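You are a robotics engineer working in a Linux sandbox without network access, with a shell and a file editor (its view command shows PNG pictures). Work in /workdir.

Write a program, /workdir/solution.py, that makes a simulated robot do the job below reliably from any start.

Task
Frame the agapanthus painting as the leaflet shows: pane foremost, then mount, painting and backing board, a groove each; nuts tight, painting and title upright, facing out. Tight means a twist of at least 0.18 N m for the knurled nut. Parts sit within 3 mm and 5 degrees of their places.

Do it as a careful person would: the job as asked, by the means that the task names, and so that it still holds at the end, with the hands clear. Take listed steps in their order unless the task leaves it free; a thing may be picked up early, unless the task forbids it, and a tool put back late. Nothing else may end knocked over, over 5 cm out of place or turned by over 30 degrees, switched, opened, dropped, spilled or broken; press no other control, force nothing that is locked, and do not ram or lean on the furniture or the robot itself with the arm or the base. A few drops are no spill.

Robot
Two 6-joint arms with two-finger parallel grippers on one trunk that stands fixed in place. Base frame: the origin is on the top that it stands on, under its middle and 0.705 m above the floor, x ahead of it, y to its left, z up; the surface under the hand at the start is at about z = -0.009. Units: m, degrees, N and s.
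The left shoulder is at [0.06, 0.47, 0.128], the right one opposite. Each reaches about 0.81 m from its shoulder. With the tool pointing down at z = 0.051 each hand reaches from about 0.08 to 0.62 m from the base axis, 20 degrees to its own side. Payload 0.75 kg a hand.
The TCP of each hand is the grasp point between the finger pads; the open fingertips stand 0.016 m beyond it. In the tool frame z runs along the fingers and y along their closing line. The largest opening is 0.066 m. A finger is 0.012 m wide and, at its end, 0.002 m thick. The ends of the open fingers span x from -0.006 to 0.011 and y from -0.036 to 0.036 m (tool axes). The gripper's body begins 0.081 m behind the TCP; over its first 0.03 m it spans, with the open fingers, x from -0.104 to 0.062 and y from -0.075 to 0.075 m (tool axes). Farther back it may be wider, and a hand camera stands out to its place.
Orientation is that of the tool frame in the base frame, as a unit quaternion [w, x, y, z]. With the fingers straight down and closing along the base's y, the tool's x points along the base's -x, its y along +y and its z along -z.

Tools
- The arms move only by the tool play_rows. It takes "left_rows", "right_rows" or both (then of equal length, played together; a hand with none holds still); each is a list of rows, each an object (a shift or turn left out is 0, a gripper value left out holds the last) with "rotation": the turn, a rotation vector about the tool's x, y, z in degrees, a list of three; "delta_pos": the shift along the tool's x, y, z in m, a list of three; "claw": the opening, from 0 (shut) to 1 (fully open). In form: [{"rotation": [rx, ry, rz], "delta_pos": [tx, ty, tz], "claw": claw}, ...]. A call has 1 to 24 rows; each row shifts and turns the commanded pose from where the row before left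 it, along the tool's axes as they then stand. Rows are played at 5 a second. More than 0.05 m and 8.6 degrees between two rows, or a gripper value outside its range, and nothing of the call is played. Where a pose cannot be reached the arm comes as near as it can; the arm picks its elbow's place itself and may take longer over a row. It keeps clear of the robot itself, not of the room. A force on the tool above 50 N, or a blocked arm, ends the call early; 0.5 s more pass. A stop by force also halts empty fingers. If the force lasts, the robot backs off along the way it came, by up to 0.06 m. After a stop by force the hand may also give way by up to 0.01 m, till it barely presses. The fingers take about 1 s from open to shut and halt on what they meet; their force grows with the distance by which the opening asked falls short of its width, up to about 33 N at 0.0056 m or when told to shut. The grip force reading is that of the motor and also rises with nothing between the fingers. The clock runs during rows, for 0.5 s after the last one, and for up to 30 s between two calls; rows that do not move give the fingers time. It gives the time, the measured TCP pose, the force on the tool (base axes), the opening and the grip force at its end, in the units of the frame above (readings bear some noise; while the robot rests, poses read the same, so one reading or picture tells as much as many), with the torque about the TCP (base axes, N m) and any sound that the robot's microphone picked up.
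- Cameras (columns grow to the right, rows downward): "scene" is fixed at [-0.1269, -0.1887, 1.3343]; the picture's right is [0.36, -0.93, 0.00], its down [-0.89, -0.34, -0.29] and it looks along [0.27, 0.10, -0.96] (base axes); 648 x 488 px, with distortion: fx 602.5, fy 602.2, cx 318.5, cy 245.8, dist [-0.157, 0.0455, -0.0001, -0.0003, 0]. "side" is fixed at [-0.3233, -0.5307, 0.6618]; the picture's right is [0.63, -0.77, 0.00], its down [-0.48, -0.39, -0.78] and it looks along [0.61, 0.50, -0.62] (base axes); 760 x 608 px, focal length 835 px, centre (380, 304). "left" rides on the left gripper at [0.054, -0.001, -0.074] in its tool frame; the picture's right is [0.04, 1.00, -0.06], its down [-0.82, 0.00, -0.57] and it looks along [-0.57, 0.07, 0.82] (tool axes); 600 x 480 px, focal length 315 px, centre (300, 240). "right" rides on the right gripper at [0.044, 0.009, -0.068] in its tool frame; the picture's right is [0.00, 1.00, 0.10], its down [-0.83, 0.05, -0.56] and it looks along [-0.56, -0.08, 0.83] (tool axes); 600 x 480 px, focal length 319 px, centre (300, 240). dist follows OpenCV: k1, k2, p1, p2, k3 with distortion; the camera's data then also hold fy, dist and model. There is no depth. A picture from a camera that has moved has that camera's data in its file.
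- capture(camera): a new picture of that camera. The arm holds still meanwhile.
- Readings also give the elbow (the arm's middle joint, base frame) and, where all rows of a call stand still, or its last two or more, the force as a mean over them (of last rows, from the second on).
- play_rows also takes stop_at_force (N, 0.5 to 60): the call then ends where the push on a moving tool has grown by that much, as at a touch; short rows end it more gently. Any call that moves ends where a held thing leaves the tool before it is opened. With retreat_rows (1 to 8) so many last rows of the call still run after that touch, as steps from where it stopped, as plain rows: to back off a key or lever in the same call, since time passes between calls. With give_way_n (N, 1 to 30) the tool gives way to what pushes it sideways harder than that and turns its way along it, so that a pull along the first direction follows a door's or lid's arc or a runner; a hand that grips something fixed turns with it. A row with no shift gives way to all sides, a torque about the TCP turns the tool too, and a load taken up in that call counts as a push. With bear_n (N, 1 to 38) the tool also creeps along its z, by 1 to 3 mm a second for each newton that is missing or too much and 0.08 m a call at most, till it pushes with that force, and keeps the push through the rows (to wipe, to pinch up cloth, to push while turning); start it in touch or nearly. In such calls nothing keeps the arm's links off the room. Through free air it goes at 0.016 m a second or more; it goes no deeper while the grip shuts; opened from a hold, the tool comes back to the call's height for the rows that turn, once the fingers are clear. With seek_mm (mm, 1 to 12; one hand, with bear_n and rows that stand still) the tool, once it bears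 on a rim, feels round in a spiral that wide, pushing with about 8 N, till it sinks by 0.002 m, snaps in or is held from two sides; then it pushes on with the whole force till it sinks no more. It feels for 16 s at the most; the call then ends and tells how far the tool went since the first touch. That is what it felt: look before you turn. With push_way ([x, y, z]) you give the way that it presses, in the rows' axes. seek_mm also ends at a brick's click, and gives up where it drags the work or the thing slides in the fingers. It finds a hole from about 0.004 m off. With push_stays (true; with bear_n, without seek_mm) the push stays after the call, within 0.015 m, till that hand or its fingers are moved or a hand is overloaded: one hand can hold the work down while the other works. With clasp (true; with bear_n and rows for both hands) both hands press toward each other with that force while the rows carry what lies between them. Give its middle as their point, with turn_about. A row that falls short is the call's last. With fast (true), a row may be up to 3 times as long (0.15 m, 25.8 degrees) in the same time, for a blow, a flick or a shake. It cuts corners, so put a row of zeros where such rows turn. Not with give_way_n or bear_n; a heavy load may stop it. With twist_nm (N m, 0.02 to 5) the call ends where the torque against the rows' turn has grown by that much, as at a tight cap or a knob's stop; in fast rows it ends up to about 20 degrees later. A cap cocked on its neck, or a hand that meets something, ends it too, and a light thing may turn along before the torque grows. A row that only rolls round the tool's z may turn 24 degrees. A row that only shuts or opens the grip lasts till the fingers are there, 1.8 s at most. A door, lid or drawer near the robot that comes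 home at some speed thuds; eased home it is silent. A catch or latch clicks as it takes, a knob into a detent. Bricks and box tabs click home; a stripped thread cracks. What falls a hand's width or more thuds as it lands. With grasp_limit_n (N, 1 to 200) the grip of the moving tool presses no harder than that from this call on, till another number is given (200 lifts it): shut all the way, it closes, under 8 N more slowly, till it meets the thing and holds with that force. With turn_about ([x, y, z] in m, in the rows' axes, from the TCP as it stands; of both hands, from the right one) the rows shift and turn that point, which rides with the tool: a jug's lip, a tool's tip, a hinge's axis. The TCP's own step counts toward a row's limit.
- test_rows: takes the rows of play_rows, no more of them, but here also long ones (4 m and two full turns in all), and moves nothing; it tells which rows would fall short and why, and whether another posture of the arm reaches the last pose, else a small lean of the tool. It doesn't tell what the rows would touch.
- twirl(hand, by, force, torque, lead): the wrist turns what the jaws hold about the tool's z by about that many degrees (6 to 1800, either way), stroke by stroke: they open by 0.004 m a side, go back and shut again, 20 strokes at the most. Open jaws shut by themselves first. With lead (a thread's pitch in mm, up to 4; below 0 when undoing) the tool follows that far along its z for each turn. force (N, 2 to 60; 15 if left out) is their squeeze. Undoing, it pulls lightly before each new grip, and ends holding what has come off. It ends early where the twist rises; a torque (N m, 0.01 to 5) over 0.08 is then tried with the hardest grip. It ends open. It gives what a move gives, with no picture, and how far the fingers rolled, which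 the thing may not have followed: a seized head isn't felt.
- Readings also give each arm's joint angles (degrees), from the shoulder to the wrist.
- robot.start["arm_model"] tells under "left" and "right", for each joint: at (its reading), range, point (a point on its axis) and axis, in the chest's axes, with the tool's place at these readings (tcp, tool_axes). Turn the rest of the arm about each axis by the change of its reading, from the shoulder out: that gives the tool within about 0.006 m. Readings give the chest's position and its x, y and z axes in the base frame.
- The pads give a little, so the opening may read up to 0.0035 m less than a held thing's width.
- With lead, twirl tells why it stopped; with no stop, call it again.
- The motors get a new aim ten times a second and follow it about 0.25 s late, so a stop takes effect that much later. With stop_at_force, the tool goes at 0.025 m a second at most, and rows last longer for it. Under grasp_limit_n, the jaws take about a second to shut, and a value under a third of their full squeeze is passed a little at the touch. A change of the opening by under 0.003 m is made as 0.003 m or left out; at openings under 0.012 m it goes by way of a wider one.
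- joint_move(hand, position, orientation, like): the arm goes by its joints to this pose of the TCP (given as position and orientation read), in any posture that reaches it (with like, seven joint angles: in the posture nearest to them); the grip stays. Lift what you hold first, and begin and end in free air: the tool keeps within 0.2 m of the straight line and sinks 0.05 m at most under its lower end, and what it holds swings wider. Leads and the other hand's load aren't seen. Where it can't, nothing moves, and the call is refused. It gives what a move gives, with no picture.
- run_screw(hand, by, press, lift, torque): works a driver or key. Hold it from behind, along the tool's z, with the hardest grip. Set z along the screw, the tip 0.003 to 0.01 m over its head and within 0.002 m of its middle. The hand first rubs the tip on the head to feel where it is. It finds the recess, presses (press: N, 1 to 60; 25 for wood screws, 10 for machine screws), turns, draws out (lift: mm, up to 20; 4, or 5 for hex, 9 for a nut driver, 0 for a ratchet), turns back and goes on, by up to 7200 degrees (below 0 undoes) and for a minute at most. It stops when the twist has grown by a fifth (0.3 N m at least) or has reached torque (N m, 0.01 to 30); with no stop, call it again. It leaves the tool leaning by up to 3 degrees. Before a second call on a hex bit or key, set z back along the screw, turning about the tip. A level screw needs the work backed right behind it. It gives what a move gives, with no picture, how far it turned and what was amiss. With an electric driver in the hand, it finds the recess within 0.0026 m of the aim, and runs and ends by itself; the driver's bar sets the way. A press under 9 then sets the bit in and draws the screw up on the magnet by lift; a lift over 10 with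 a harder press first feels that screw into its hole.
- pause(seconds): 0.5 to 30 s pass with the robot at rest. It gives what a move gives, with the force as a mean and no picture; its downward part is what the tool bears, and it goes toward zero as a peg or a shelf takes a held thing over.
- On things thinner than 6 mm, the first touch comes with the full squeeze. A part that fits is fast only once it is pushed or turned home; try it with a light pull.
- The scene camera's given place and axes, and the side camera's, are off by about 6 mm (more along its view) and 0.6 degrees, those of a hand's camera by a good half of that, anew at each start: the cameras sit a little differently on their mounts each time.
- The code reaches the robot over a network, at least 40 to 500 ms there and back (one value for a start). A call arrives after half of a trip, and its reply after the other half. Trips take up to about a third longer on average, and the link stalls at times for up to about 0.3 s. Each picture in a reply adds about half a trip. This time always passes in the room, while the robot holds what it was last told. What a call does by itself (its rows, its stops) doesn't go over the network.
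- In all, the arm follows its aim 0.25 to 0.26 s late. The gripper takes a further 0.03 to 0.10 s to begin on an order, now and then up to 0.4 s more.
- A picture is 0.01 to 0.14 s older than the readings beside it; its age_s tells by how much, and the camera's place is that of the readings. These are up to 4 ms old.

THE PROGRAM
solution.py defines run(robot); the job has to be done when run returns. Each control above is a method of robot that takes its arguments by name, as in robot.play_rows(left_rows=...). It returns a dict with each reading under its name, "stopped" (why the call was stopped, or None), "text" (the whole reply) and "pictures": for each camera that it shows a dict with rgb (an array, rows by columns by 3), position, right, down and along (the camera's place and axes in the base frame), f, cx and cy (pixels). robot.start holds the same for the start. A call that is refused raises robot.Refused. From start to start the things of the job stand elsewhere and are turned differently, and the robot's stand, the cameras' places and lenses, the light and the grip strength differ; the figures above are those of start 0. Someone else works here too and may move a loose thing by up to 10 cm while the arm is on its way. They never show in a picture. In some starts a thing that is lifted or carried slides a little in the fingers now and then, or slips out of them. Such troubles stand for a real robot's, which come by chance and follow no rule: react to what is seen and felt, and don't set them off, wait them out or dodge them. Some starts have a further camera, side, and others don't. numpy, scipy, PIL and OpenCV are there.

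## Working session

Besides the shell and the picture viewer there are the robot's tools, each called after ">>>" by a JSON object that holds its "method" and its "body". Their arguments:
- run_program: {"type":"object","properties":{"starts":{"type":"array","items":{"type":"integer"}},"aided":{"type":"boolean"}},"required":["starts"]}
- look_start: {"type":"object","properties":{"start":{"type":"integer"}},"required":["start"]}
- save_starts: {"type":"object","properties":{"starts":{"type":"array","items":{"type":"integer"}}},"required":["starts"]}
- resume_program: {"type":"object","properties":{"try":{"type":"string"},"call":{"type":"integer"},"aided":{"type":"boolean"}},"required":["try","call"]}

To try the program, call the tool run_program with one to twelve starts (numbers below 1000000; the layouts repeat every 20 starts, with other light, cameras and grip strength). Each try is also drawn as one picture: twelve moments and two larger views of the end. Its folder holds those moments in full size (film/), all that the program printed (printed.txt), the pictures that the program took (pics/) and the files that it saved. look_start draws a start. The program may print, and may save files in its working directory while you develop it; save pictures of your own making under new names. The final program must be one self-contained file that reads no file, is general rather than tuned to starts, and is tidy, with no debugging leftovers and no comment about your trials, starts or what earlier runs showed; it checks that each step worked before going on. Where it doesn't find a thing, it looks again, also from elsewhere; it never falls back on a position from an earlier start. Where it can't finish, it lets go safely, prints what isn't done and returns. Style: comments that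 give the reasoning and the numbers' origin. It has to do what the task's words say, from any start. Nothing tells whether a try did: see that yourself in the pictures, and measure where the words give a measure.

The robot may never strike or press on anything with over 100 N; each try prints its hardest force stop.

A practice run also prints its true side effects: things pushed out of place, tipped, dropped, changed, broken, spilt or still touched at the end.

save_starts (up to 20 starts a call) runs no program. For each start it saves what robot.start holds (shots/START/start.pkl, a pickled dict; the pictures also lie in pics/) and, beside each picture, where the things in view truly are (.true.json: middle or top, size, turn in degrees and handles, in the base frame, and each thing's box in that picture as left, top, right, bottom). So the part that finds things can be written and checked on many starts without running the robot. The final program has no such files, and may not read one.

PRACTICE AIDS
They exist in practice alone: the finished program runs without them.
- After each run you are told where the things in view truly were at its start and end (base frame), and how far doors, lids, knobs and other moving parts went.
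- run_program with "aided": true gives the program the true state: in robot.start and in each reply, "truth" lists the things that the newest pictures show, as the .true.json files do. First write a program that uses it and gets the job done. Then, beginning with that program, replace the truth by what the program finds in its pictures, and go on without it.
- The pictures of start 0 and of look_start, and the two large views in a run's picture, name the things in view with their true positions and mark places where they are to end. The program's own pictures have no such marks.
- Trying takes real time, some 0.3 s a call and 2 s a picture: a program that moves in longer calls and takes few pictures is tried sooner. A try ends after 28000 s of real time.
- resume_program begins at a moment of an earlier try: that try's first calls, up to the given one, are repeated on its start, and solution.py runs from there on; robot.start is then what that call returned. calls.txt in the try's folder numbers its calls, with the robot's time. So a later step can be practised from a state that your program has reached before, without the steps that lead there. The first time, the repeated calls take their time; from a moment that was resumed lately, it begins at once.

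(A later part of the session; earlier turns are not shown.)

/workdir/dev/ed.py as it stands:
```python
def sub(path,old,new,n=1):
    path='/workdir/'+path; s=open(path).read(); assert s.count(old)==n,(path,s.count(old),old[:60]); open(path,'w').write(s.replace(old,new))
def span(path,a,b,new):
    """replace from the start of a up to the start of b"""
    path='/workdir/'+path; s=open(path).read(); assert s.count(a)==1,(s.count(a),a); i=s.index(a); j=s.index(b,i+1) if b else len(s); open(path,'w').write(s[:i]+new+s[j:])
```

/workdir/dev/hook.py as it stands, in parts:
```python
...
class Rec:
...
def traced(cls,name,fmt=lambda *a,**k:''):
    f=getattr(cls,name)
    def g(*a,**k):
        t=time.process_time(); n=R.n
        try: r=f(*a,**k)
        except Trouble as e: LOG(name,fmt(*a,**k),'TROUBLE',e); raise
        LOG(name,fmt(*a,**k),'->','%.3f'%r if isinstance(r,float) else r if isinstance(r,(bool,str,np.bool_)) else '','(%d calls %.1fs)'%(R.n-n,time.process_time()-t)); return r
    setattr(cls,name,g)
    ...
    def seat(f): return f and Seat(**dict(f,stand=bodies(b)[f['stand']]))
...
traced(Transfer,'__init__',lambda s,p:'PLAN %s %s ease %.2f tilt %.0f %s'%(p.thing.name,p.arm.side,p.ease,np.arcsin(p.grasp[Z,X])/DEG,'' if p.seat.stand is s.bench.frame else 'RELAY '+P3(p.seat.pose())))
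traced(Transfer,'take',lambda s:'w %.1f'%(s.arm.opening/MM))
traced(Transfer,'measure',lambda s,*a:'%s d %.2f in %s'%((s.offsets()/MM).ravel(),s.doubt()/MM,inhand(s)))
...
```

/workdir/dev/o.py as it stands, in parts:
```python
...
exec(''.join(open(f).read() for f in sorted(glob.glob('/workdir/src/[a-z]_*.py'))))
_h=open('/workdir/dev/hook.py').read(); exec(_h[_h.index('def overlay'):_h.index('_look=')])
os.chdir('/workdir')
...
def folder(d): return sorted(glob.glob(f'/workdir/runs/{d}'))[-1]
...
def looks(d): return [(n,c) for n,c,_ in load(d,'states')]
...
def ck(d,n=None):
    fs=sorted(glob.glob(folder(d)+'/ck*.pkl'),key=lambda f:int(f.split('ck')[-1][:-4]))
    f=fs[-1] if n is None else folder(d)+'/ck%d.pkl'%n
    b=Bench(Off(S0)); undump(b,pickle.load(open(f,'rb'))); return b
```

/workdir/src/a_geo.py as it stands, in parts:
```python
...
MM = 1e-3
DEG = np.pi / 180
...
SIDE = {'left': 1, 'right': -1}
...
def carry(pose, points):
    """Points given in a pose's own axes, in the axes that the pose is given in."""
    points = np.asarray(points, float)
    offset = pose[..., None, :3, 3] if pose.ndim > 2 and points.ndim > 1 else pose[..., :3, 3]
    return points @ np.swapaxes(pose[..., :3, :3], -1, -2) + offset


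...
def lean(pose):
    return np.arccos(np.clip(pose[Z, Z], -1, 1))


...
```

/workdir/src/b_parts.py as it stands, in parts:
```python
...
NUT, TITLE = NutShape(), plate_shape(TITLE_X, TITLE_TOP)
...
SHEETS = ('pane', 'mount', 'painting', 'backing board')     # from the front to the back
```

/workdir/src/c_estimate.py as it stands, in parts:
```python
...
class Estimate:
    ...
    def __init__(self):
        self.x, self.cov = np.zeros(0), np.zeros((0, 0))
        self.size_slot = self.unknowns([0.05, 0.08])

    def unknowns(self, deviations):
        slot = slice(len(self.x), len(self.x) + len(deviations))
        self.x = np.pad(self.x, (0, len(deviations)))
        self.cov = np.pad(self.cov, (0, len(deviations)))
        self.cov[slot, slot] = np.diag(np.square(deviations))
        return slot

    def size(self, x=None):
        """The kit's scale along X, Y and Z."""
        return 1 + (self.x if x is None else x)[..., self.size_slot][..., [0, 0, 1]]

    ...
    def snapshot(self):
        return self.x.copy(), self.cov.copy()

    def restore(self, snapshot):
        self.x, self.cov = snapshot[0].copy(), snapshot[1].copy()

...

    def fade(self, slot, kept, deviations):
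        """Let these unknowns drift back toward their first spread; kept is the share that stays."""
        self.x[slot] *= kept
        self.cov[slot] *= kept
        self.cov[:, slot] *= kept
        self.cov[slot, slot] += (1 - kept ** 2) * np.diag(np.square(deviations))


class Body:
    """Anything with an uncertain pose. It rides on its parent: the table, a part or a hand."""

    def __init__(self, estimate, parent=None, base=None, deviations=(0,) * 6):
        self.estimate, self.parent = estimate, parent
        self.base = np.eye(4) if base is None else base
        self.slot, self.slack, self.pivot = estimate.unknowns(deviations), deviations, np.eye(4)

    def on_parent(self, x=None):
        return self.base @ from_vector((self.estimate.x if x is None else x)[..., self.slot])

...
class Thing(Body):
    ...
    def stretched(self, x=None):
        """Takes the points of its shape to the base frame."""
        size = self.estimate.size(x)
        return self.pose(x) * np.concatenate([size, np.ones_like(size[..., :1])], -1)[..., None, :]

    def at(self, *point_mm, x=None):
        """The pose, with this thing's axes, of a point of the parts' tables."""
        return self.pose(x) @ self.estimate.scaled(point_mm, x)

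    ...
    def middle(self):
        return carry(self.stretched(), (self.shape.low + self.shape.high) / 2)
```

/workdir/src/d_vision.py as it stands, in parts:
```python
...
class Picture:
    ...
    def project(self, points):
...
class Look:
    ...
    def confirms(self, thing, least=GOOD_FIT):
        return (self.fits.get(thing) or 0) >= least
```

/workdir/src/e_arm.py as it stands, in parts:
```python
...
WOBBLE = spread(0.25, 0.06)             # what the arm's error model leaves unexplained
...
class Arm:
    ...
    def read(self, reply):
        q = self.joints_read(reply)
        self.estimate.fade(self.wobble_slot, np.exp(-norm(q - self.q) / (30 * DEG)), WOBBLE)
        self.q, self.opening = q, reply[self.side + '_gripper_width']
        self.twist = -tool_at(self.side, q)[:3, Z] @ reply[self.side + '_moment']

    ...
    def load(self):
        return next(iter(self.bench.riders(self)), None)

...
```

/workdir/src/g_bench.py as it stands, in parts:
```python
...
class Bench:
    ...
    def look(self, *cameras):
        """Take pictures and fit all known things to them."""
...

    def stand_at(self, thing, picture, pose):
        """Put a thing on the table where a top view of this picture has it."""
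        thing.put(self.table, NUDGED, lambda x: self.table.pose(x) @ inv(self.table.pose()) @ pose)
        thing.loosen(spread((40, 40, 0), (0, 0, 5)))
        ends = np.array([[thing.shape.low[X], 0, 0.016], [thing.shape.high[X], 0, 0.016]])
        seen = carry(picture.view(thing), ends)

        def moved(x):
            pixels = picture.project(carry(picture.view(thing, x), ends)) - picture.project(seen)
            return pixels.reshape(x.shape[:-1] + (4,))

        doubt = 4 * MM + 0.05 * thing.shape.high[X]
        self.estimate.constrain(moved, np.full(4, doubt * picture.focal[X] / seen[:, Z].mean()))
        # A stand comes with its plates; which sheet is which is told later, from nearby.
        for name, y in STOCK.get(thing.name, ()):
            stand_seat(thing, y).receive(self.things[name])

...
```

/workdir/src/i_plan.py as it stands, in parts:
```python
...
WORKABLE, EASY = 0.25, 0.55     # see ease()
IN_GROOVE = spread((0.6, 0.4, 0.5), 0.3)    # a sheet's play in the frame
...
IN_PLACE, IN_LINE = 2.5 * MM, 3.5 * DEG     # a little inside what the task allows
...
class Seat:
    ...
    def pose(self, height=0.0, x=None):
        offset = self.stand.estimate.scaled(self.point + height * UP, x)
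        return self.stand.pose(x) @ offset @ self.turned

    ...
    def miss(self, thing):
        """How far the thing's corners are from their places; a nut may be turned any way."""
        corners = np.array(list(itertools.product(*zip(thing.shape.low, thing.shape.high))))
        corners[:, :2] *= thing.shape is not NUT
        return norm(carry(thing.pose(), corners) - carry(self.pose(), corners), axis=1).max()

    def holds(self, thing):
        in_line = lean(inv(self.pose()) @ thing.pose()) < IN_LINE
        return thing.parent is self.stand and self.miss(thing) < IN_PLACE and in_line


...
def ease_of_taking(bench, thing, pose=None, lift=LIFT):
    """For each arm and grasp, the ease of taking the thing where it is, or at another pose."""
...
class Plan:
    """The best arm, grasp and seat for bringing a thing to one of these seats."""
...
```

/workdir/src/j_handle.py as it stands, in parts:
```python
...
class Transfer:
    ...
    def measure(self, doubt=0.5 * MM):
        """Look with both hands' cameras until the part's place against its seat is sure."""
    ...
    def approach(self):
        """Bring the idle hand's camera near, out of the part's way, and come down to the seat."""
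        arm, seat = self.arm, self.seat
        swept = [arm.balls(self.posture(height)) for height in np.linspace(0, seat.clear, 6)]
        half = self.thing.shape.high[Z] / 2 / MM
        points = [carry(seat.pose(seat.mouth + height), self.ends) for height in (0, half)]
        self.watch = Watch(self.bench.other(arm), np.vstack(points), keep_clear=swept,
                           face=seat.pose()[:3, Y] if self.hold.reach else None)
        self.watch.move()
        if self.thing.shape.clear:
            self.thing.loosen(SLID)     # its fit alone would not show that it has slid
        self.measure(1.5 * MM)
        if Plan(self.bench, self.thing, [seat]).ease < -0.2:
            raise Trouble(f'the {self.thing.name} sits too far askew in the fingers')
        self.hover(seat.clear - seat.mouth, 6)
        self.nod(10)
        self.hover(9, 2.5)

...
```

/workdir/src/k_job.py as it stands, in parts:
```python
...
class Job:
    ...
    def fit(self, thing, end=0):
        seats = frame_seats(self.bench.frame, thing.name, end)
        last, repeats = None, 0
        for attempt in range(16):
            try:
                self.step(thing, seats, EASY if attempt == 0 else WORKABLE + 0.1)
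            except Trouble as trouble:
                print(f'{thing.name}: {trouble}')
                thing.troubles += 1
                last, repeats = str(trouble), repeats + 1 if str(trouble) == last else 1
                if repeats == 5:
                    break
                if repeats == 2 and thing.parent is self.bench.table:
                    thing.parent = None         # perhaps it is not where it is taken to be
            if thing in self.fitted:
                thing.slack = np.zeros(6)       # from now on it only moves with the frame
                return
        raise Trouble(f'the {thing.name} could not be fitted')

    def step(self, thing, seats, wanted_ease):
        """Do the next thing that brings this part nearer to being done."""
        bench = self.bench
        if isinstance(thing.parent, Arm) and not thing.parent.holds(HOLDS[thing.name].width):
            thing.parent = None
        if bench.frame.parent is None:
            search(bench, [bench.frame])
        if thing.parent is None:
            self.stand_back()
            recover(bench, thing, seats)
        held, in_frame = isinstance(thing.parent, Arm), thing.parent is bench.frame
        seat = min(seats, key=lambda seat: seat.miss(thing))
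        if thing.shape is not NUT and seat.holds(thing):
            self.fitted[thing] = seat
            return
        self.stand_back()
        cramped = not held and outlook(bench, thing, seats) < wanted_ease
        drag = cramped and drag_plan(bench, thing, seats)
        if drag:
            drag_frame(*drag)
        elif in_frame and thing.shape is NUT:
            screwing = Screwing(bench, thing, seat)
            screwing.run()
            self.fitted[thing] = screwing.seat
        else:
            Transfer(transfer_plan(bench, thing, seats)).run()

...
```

```bash
cd /workdir && cat > /tmp/e7.py <<'EOF'
import sys; sys.path.insert(0,'dev')
from ed import *
sub('src/c_estimate.py','''        self.x, self.cov = np.zeros(0), np.zeros((0, 0))
''','''        self.x, self.cov, self.first_spread = np.zeros(0), np.zeros((0, 0)), np.zeros(0)
''')
sub('src/c_estimate.py','''        self.cov[slot, slot] = np.diag(np.square(deviations))
        return slot
''','''        self.cov[slot, slot] = np.diag(np.square(deviations))
        self.first_spread = np.append(self.first_spread, deviations)
        return slot
''')
span('src/c_estimate.py','    def fade(self','\n\nclass Body','''    def fade(self, slot, kept):
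        """Let these unknowns drift back toward their first spread; kept is the share that stays."""
        self.x[slot] *= kept
        self.cov[slot] *= kept
        self.cov[:, slot] *= kept
        self.cov[slot, slot] += (1 - kept ** 2) * np.diag(self.first_spread[slot] ** 2)

    def forget(self, kept):
        """Keep only this share of the certainty about the arms, the cameras and the sizes."""
        some = self.first_spread > 0
        cov = self.cov[np.ix_(some, some)]
        looser = inv(kept * inv(cov) + (1 - kept) * np.diag(self.first_spread[some] ** -2))
        gain = self.cov[:, some] @ inv(cov)
        self.cov = self.cov + gain @ (looser - cov) @ gain.T
''')
sub('src/e_arm.py','np.exp(-norm(q - self.q) / (30 * DEG)), WOBBLE)','np.exp(-norm(q - self.q) / (30 * DEG)))')
EOF
python3 /tmp/e7.py; cat > /tmp/t.py <<'EOF'
exec(open('/workdir/dev/o.py').read())
for d in sys.argv[1:]:
    tz=[u['size'][2] for u in pickle.load(open(folder(d)+'/rec.pkl','rb'))[2]['truth'] if 'standing' in u['name']][0]/.1612
    N={}
    for n,c,st in load(d,'states'):
        held=[k for k in SHEETS if str(st['B'][k]['parent']).startswith('arm')]
        if held and len(c)==2: N.setdefault(held[0],[]).append(n)
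    s=''
    for kept in (0.01,0.002):
        out=[];sd=[]
        for n in [v[0] for v in N.values()]:
            b,c=at(d,n); E=b.estimate; b.look(*c); E.forget(kept); L=b.look(*c); out.append('%+.1f'%(100*(E.size()[2]-tz))); sd.append(100*E.cov[1,1]**.5)
        s+=' | '+' '.join(out)+' sd %.2f'%np.median(sd)
    print(d[-3:],s)
EOF
export OMP_NUM_THREADS=1; python3 /tmp/t.py 043_start208 043_start180 043_start183 043_start185 043_start216 043_start167 & python3 /tmp/t.py 043_start187 043_start190 043_start193 043_start197 043_start196 043_start194; wait
```

```text
208  | +0.3 -0.5 -0.9 -1.1 sd 0.63 | +0.5 -0.4 -0.4 -0.9 sd 0.79
180  | -0.4 -0.2 -0.2 -0.2 sd 0.52 | -0.4 -0.1 -0.2 -0.2 sd 0.71
183  | -0.2 +0.4 -0.0 -0.1 sd 0.61 | -0.2 +0.5 -0.0 -0.2 sd 0.80
185  | -0.2 -0.5 -0.1 -0.1 sd 0.59 | -0.0 -0.7 -0.0 -0.1 sd 0.77
216  | -0.5 -0.2 -0.3 -0.2 sd 0.52 | -0.4 -0.2 -0.4 -0.2 sd 0.71
167  | -0.4 -0.2 -0.3 -0.3 sd 0.57 | -0.3 -0.1 -0.3 -0.3 sd 0.75
187  | +0.2 -0.1 -0.2 -0.4 sd 0.59 | +0.2 -0.0 -0.1 -0.6 sd 0.77
190  | -0.2 -0.4 -0.4 -0.4 sd 0.57 | -0.3 -0.5 -0.4 -0.4 sd 0.77
193  | -0.3 -0.1 -0.2 -0.0 sd 0.57 | -0.3 -0.1 -0.2 +0.0 sd 0.74
197  | -0.3 -0.6 -0.6 -0.5 sd 0.49 | -0.3 -0.6 -0.7 -0.5 sd 0.62
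196  | -0.1 -0.1 -0.2 -0.3 sd 0.49 | -0.1 -0.1 -0.2 -0.2 sd 0.65
194  | +0.0 +0.2 +0.1 +0.0 sd 0.55 | -0.1 +0.3 +0.2 -0.0 sd 0.71
```

```bash
cd /workdir && cat > /tmp/e8.py <<'EOF'
import sys; sys.path.insert(0,'dev')
from ed import *
sub('src/g_bench.py','''    def stand_at(self''','''    def cross_check(self):
        """From above, heights hardly show, so an early misfit can leave the estimate sure of a
        wrong one. A look from two sides, with the past nearly forgotten, tells the kit's height
        to 0.5 %; if that differs by twice as much, the estimate goes on from there."""
        before, height = self.estimate.snapshot(), self.estimate.size()[Z]
        self.estimate.forget(0.01)
        seen = self.look(*SIDE).confirms(self.frame, 0.7)
        if not seen or abs(self.estimate.size()[Z] - height) < 0.01:
            self.estimate.restore(before)

    def stand_at(self''')
sub('src/j_handle.py','''        self.measure(1.5 * MM)
        if Plan(''','''        self.measure(1.5 * MM)
        if seat.slack is IN_GROOVE:
            self.bench.cross_check()
        if Plan(''')
sub('src/i_plan.py','''    def holds(self, thing):
        in_line = lean(inv(self.pose()) @ thing.pose()) < IN_LINE
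        return thing.parent is self.stand and self.miss(thing) < IN_PLACE and in_line
''','''    def holds(self, thing, leniency=1.0):
        in_line = lean(inv(self.pose()) @ thing.pose()) < IN_LINE
        return thing.parent is self.stand and self.miss(thing) < leniency * IN_PLACE and in_line
''')
sub('src/k_job.py','self.step(thing, seats, EASY if attempt == 0 else WORKABLE + 0.1)','self.step(thing, seats, attempt)')
sub('src/k_job.py','def step(self, thing, seats, wanted_ease):','def step(self, thing, seats, attempt):')
sub('src/k_job.py','''        if thing.shape is not NUT and seat.holds(thing):
''','''        # A part that seems just off however often it is put in is more likely seen wrong.
        if thing.shape is not NUT and seat.holds(thing, np.interp(attempt, (2, 8), (1, 1.6))):
''')
sub('src/k_job.py','''        cramped = not held''','''        wanted_ease = WORKABLE + 0.1 if attempt else EASY
        cramped = not held''')
sub('dev/hook.py','''traced(Transfer,'take',''','''traced(Bench,'cross_check',lambda s:'%.3f sd %.4f'%(s.estimate.size()[2],s.estimate.cov[1,1]**.5))
traced(Transfer,'take',''')
EOF
python3 /tmp/e8.py; cat > /tmp/t.py <<'EOF'
exec(open('/workdir/dev/o.py').read())
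d='043_start167'; R=load(d)
for n in (640,643,644,645,660,708,709,710,738):
    print(n,R[n][0],[(u['centre'],u['yaw'],u['tilt']) for u in R[n][2].get('truth',[]) if 'nut' in u['name'] and u['centre'][2]<.1],R[n][2].get('left_position'),R[n][2].get('left_gripper_width'))
b=ck(d); t=b.things['first nut']; print(t.middle(),lean(t.pose())/DEG,t.pose()[:3,2],carry(inv(b.things['left rack'].stretched()),t.middle())/MM, ease_of_taking(b,t).max())
n=[n for n,c in looks(d) if c==('left',)][-1]; b,c=at(d,n); L=b.look(*c); p=L.picture; c=p.project(carry(inv(p.camera.pose()),t.middle()))
cv2.imwrite('v/m.png',cv2.warpAffine(p.rgb[:,:,::-1],np.c_[2*np.eye(2),200-2*c],(400,400)))
EOF
OMP_NUM_THREADS=1 python3 /tmp/t.py
```

```text
640 capture [([0.43, 0.164, -0.001], -18.0, 0)] None None
643 play_rows [([0.43, 0.164, -0.001], -18.0, 0)] [0.4283, 0.1641, 0.0118] 0.0457
644 play_rows [([0.43, 0.163, -0.001], -18.0, 0)] [0.4281, 0.1637, 0.0119] 0.0232
645 play_rows [([0.424, 0.157, 0.003], -56.0, 90)] [0.4273, 0.1653, 0.0557] 0.0
660 play_rows [([0.424, 0.157, 0.003], -56.0, 90)] [0.2597, 0.563, 0.3066] 0.0
708 play_rows [([0.424, 0.157, 0.003], -56.0, 90)] [0.4181, 0.1454, 0.0155] 0.0463
709 play_rows [([0.423, 0.158, 0.003], -57.0, 90)] [0.4178, 0.1463, 0.0139] 0.0232
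710 play_rows [([0.419, 0.207, 0.003], -107.0, 90)] [0.418, 0.1482, 0.0521] 0.0
738 play_rows [([0.419, 0.207, 0.003], -107.0, 90)] [0.2748, 0.5557, 0.3013] 0.0661
[0.42 0.21 0.  ] 90.00068567885857 [-0.95  0.31 -0.  ] [46.62 69.65 13.96] -0.022721607798799323
```

View /workdir/v/m.png

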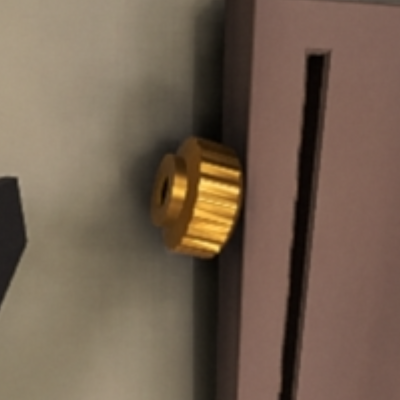

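```bash
cd /workdir && cat mk.sh && wc -l src/*.py && ls
```

```text
#!/bin/sh
cd /workdir; cat src/[a-z]_*.py > solution.py
[ -n "$1" ] && cat dev/hook.py dev/$1.py >> solution.py
python3 -m py_compile solution.py
   194 src/a_geo.py
   159 src/b_parts.py
   151 src/c_estimate.py
   328 src/d_vision.py
   339 src/e_arm.py
    88 src/f_find.py
   252 src/g_bench.py
   185 src/h_survey.py
   308 src/i_plan.py
   415 src/j_handle.py
   114 src/k_job.py
  2533 total
__pycache__
dev
mk.sh
pics
runs
shots
solution.py
src
src_042
start0
v
```

```bash
cd /workdir && cat src/i_plan.py
```

```text
# ------------------------------------------------------------------------------- planning

LIFT = 45                   # mm: parts are taken from straight above, and lifted so far
NUT_LIFT = 24               # mm: that brings the fingertips over a nut on its stud
POST_LIFT = 75              # mm: the same for a post of the frame
WORKABLE, EASY = 0.25, 0.55     # see ease()
IN_GROOVE = spread((0.6, 0.4, 0.5), 0.3)    # a sheet's play in the frame
ON_STUD = spread((0.6, 0.4, 2.5), 0.4)      # the rail or a nut may also stick above its place
IN_PLACE, IN_LINE = 2.5 * MM, 3.5 * DEG     # a little inside what the task allows


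class Hold:
    """The ways to grip a kind of part, in mm and degrees: where the fingertips may go (in its
    axes), how the tool may be turned and leant, how wide the part is there, how far its ends
    reach from its middle, and how exactly it has to be aimed."""

    def __init__(self, xs, y, zs, yaws, tilts, best_tilt, width, opening, reach=0,
                 tolerance=spread((0.45, 0.55, 1.2), (1.5, 0.6, 0.3)), pad=PAD_MIDDLE):
        xs, zs, yaws, tilts = np.array(list(itertools.product(xs, zs, yaws, tilts)), float).T
        # The fingertip is 9 mm wide; the heights are meant for its lower corner.
        zs += 4.5 * np.abs(np.sin(tilts * DEG))
        self.tips = np.c_[xs, y + 0 * xs, np.where(np.abs(tilts) < 90, zs, NUT_TOP - zs)]
        self.turns = pointing_down(yaws * DEG, tilts * DEG) @ shift(-pad, 0, -FINGERTIP)
        self.width, self.opening = width * MM, opening * MM
        self.best_tilt, self.reach, self.tolerance = best_tilt, reach, tolerance

    def dislike(self, grasps):
        """Off its middle, or held less deep, a part turns in the fingers more easily."""
        xs, _, zs = carry(grasps, FINGERTIP * UP).T / MM
        tilts = np.arcsin(grasps[:, Z, X]) / DEG
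        return 0.25 * (xs / 50) ** 2 + 0.1 * ((tilts - self.best_tilt) / 30) ** 2 + 0.06 * zs


# Leant by 35 degrees, the hand's camera looks straight down.
SHEET_HOLD = Hold(range(-45, 46, 15), 0, [SHEET_TOP - 24], (0, 180), range(-30, 66, 6), 30,
                  width=3, opening=26, reach=SHEET_X)
# The large tilts are for a nut that lies on its side or on its head.
NUT_HOLD = Hold([0], 0, [4], range(0, 360, 20), (0, 15, 30, 42, 54, -54, 135, -135, 143, -143), 0,
                width=2 * NUT_RADIUS, opening=46,
                tolerance=spread((0.5, 0.5, 1.2), (1.5, 1.5, 20)), pad=0)
HOLDS = {
    **dict.fromkeys(SHEETS, SHEET_HOLD), **dict.fromkeys(NUTS, NUT_HOLD),
    'rail': Hold(range(-75, 76, 15), 0, [4], (0, 180), range(-30, 61, 6), 30,
                 width=2 * RAIL_Y, opening=56, reach=STUD_X),
    # Across its faces the gripper's body would meet the frame, so the title is held by its ends.
    'title': Hold([0], 0, (11.5, 17), (90, 270), range(-60, 61, 3), 39, width=2 * TITLE_X,
                  opening=66, reach=TITLE_X, tolerance=spread((0.5, 0.4, 1.2), (1.5, 1, 0.5))),
    # Dragged by its top the frame would tip, so a post is held as low as the fingers reach.
    'frame': Hold((-80, 80), STUD_Y, [80], (0, 180), range(4, 61, 8), 40,
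                  width=POST_Y[1] - POST_Y[0], opening=60),
}


class Seat:
    """A place for a part: a point (mm) of its stand, and a pose from there. Heights above it,
    in mm: where the part enters (0 on the table), is let go, and is clear to be carried."""

    def __init__(self, stand, point=(0, 0, 0), turned=np.eye(4), mouth=0.0, let_go=0.0,
                 clear=LIFT, slack=ON_STUD, pivot=np.eye(4)):
        self.stand, self.point, self.turned, self.pivot = stand, np.array(point), turned, pivot
        self.mouth, self.let_go, self.clear, self.slack = mouth, let_go, clear, slack

    def pose(self, height=0.0, x=None):
        offset = self.stand.estimate.scaled(self.point + height * UP, x)
        return self.stand.pose(x) @ offset @ self.turned

    def posture(self, arm, grasp, height):
        """The posture that holds the part so high over its place."""
        straight = min(height, self.mouth or height)
        pose = self.pose(straight)
        return raised(arm.joints(pose @ grasp), pose[:3, 3], arm.side, (height - straight) * MM)

    def receive(self, thing):
        """Take it that the thing has been let go here."""
        thing.put(self.stand, self.slack, lambda x: self.pose(0, x), self.pivot)
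        if self.slack is IN_SLOT:
            thing.home = self

    def and_neighbours(self):
        """This seat, and the free grooves that a sheet meant for it might have got into."""
        behind = [y for y in GROOVE_Y.values() if y > self.point[Y] and self.slack is IN_GROOVE]
        return [self] + [Seat(self.stand, (0, y, GROOVE_FLOOR), self.turned, slack=IN_GROOVE)
                         for y in behind]

    def miss(self, thing):
        """How far the thing's corners are from their places; a nut may be turned any way."""
        corners = np.array(list(itertools.product(*zip(thing.shape.low, thing.shape.high))))
        corners[:, :2] *= thing.shape is not NUT
        return norm(carry(thing.pose(), corners) - carry(self.pose(), corners), axis=1).max()

    def holds(self, thing, leniency=1.0):
        in_line = lean(inv(self.pose()) @ thing.pose()) < IN_LINE
        return thing.parent is self.stand and self.miss(thing) < leniency * IN_PLACE and in_line


def frame_seats(frame, name, end=0):
    """Where a part belongs in the frame; one without a front may go in either way round."""
    either_way = turn(Z, np.array([0, np.pi]))
    if name in SHEETS:
        # The fingers stay above the other sheets, so this one slides the last bit by itself.
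        return [Seat(frame, (0, GROOVE_Y[name], GROOVE_FLOOR), turned, POST_TOP - GROOVE_FLOOR, 27,
                     STUD_TOP - GROOVE_FLOOR + 15, IN_GROOVE)
                for turned in either_way[:1 if name == 'painting' else 2]]
    if name == 'rail':
        return [Seat(frame, (0, STUD_Y, POST_TOP), turned, STUD_TOP - POST_TOP, clear=55)
                for turned in either_way]
    if name == 'title':
        return [Seat(frame, (0, TITLE_Y, TITLE_FLOOR), mouth=BASE_TOP - TITLE_FLOOR, clear=35,
                     slack=spread((0.6, 0.4, 1.5), (6, 0.4, 0.4)))]
    return [Seat(frame, (end * STUD_X, STUD_Y, STUD_TOP - LEAD_IN), turned, LEAD_IN, clear=30)
            for turned in turn(Z, np.arange(0, 360, 40) * DEG)]


def table_seat(bench, pose, resting=np.eye(4)):
    turned = shift(*pose[:2, 3]) @ turn(Z, heading(pose)) @ resting
    return Seat(bench.table, turned=turned, slack=NUDGED, pivot=inv(resting))


def stand_seat(stand, y, turned=np.eye(4), let_go=0.0):
    floor = RACK_FLOOR if stand.name in RACKS else HOLDER_FLOOR
    return Seat(stand, (0, y, floor), turned, stand.shape.high[Z] / MM - floor, let_go,
                slack=IN_SLOT)


def grasps_of(thing):
    """The tool's poses, in the thing's axes, that there are to choose from."""
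    if isinstance(thing.parent, Arm):
        return inv(thing.on_parent())[None]
    return thing.estimate.scaled(HOLDS[thing.name].tips) @ HOLDS[thing.name].turns


def ease(arm, q, opening, room):
    """How well the arm passes each row of postures: 0 at the limit, and 1 with 12 degrees left
    in each joint, 4 mm round the fingers' ends and 20 mm round the rest."""
    result = np.minimum(joint_room(q).min(1) / (12 * DEG), 1)
    result[np.abs(np.diff(q, axis=1)).max((1, 2)) > 40 * DEG] = -9      # a joint would flip over
    gaps = room.gaps(*arm.balls(q[result > 0], hand_balls(opening))).min(1)
    gaps = np.minimum(gaps[:, :TIP_BALLS].min(1) / (4 * MM), gaps[:, TIP_BALLS:].min(1) / (20 * MM))
    result[result > 0] = np.minimum(result[result > 0], gaps)
    return result


def ease_of_taking(bench, thing, pose=None, lift=LIFT):
    """For each arm and grasp, the ease of taking the thing where it is, or at another pose."""
    if pose is None and isinstance(thing.parent, Arm):
        return np.array([[1.0 if arm is thing.parent else -9] for arm in bench.arms.values()])
    pose = thing.unleant() if pose is None else pose
    poses = np.array([shift(z=share * lift * MM) @ pose for share in (0, 0.5, 1)])
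    tools, room = poses @ grasps_of(thing)[:, None], bench.room(without=[thing])
    return np.array([ease(arm, arm.joints(tools), HOLDS[thing.name].opening, room)
                     for arm in bench.arms.values()])


def ease_of_putting(bench, thing, seats):
    """For each seat, arm and grasp, the ease of putting the thing there."""
    grasps, room = grasps_of(thing), bench.room(without=[thing])

    def postures(seat, arm):
        heights = seat.let_go, (seat.let_go + seat.mouth) / 2, seat.mouth, seat.clear
        return np.stack([seat.posture(arm, grasps, height) for height in heights], 1)

    return np.array([[ease(arm, postures(seat, arm), HOLDS[thing.name].opening, room)
                      for arm in bench.arms.values()] for seat in seats])


def ease_of_screwing(bench, nut, seat):
    """For each arm and grasp; the hand has to stand plumb to roll the nut round."""
    plumb = grasps_of(nut)[:, Z, Z] < -0.999
    return np.where(plumb, ease_of_taking(bench, nut, seat.pose(), NUT_LIFT), -9)


class Plan:
    """The best arm, grasp and seat for bringing a thing to one of these seats."""

    def __init__(self, bench, thing, seats):
        self.thing, self.hold, grasps = thing, HOLDS[thing.name], grasps_of(thing)
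        taking, putting = ease_of_taking(bench, thing), ease_of_putting(bench, thing, seats)
        least = np.minimum(taking, putting)
        scores = least + 0.1 * (taking + putting) + (least > WORKABLE) - self.hold.dislike(grasps)
        # After a trouble, chance has a say, so that the same thing is not tried over and over.
        scores += 0.15 * thing.troubles * np.random.default_rng(thing.troubles).random(least.shape)
        seat, arm, grasp = best = np.unravel_index(scores.argmax(), scores.shape)
        self.seat, self.arm, self.grasp = seats[seat], list(bench.arms.values())[arm], grasps[grasp]
        self.ease = least[best]


def footprint_gaps(room, thing, poses):
    """The clearance round a thing's lowest part, if it stood at each of these poses."""
    low, high = thing.shape.boxes[0] * thing.estimate.size()
    rim = np.array(outline(*np.c_[low, high][:2], 8 * MM))
    points = np.linspace(rim[:, 0], rim[:, 1], 14).reshape(-1, 3)
    return room.gaps(carry(poses, points), 0, floor=False).min(-1)


def resting_places(bench, thing):
    """Seats where a thing can be left for a while: a free slot for a plate, else the table."""
    if thing.name in LOOSE:
        random, room = np.random.default_rng(0), bench.room(without=[thing])
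        spots = [table_seat(bench, shift(x, y) @ turn(Z, yaw)) for x, y, yaw in
                 random.uniform((0.08, -0.36, -np.pi), (0.5, 0.36, np.pi), (900, 3))]
        return [spot for spot in spots if footprint_gaps(room, thing, spot.pose()) > 25 * MM]
    # A rack's slots are deeper than the title's foot below the fingers.
    return [stand_seat(rack, y, turned, 6 * (thing.name == 'title'))
            for rack in map(bench.things.get, RACKS) for y in both(RACK_SLOT_Y)
            for turned in turn(Z, np.array([0, np.pi]))
            if all(rider.on_parent()[Y, 3] * y < 0 for rider in bench.riders(rack))]


def relay_plan(bench, thing, seats):
    """The plan that sets a thing down where a hand can take it anew for its seat, or None."""
    taking, putting = ease_of_taking(bench, thing), ease_of_putting(bench, thing, seats).max(0)
    best, best_ease = None, WORKABLE
    for spot in resting_places(bench, thing):
        least = np.minimum(ease_of_taking(bench, thing, spot.pose()), putting).max()
        if least > best_ease:
            least = min(least, np.minimum(taking, ease_of_putting(bench, thing, [spot])).max())
        if least > best_ease:
            best, best_ease = spot, least
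        if best_ease > 0.8:
            break
    return best and Plan(bench, thing, [best])


def setting_down_plan(bench, thing):
    """The plan that sets a thing down safely, and a nut as upright as the hand can. Let go at
    24 degrees, it rocks onto its collar; from its head it only gets to its side at one go."""
    spots = resting_places(bench, thing)
    if thing.shape is not NUT:
        return Plan(bench, thing, spots)
    plans = {}
    for tilt, spot in itertools.product((0, 24, 98), spots[:16]):
        rests = NUT.resting(tilt * DEG, bench.estimate.size()) @ turn(Z, np.arange(18) * 20 * DEG)
        plan = Plan(bench, thing, [table_seat(bench, spot.pose(), rest) for rest in rests])
        plans[plan] = plan.ease - tilt / 500
        if plan.ease > 2 * WORKABLE:
            break
    return max(plans, key=plans.get)


def transfer_plan(bench, thing, seats):
    """Straight to a seat if that is workable; else to where the thing can be taken anew.
    That is also tried now and then with a rail or nut that keeps giving trouble in the hand."""
    held, plan = isinstance(thing.parent, Arm), Plan(bench, thing, seats)
    if thing.shape is NUT and not held and lean(thing.pose()) > 20 * DEG:
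        plan = setting_down_plan(bench, thing)
    elif plan.ease < WORKABLE or held and thing.name in LOOSE and thing.troubles % 3 == 2:
        plan = relay_plan(bench, thing, seats) or plan
    if plan.ease <= 0 and held:
        plan = setting_down_plan(bench, thing)
    if plan.ease <= 0:
        raise Trouble(f'no hand can bring the {thing.name} to its place')
    return plan


def outlook(bench, thing, seats, least=-np.inf):
    """How easily the thing can be fitted where the frame stands, if that is above least.
    It may be set down and taken anew on the way, but for a plate that is the last resort."""
    result = ease_of_screwing(bench, thing, seats[0]).max() if thing.shape is NUT else 1
    if result > least and thing.parent is not bench.frame:
        taking, putting = ease_of_taking(bench, thing), ease_of_putting(bench, thing, seats[:2])
        if thing.name in LOOSE:
            return min(result, taking.max(), putting.max())
        relayed = 0.4 * np.minimum(taking.max(1, keepdims=True), putting).max()
        result = min(result, max(np.minimum(taking, putting).max(), relayed))
    return result


def drag_tools(poses, grasps):
    """The tool's poses for each grasp: coming on, dragging the frame through poses, going off."""
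    tools, off = poses @ grasps[..., None, :, :], shift(z=-POST_LIFT * MM)
    return np.concatenate([tools[..., :1, :, :] @ off, tools, tools[..., -1:, :, :] @ off], -3)


def drag_plan(bench, thing, seats):
    """The arm, the grasp and the poses for the shortest drag of the frame after which the thing
    is easy to fit, or else for the one that helps most. None if none helps."""
    frame, random = bench.frame, np.random.default_rng(0)
    start, base, grasps = upright(frame.pose()), frame.base, grasps_of(frame)
    grasps = grasps[grasps[:, X, Z] * grasps[:, X, 3] < 0]      # those from outside
    room = bench.room(without=[frame] + bench.riders(frame))
    # Between the racks only moves along the frame's own axes pass, so these are drawn more
    # often (the cube), and a turn may be left till late. It counts by the way of the frame's ends.
    moves = random.normal(size=(2000, 3)) ** 3
    moves *= np.linspace(0.015, 0.22, len(moves))[:, None] / norm(moves, axis=1, keepdims=True)
    shares = np.linspace(0, 1, 9)
    least_gaps = np.minimum(footprint_gaps(room, frame, start) + (5 * shares - 2) * MM, 10 * MM)
    best, best_outlook = None, outlook(bench, thing, seats) + 0.1
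    for (x, y, arc), delay in zip(moves, itertools.cycle((1, 1, 3))):
        poses = np.array([start @ shift(share * x, share * y) @ turn(Z, share ** delay * arc / 0.11)
                          for share in shares])
        if (footprint_gaps(room, frame, poses) < least_gaps).any():
            continue
        eases = np.array([ease(arm, arm.joints(drag_tools(poses, grasps)), HOLDS['frame'].opening,
                               room) for arm in bench.arms.values()])
        if eases.max() < WORKABLE + 0.15:
            continue
        frame.base = inv(bench.table.pose()) @ poses[-1] @ inv(start) @ bench.table.pose() @ base
        after, frame.base = outlook(bench, thing, seats, best_outlook), base
        if after > best_outlook:
            scores = eases - HOLDS['frame'].dislike(grasps)
            arm, grasp = np.unravel_index(scores.argmax(), scores.shape)
            best = list(bench.arms.values())[arm], grasps[grasp], poses
            best_outlook = after + 0.03
            if after > EASY + 0.15:
                break
    return best
```

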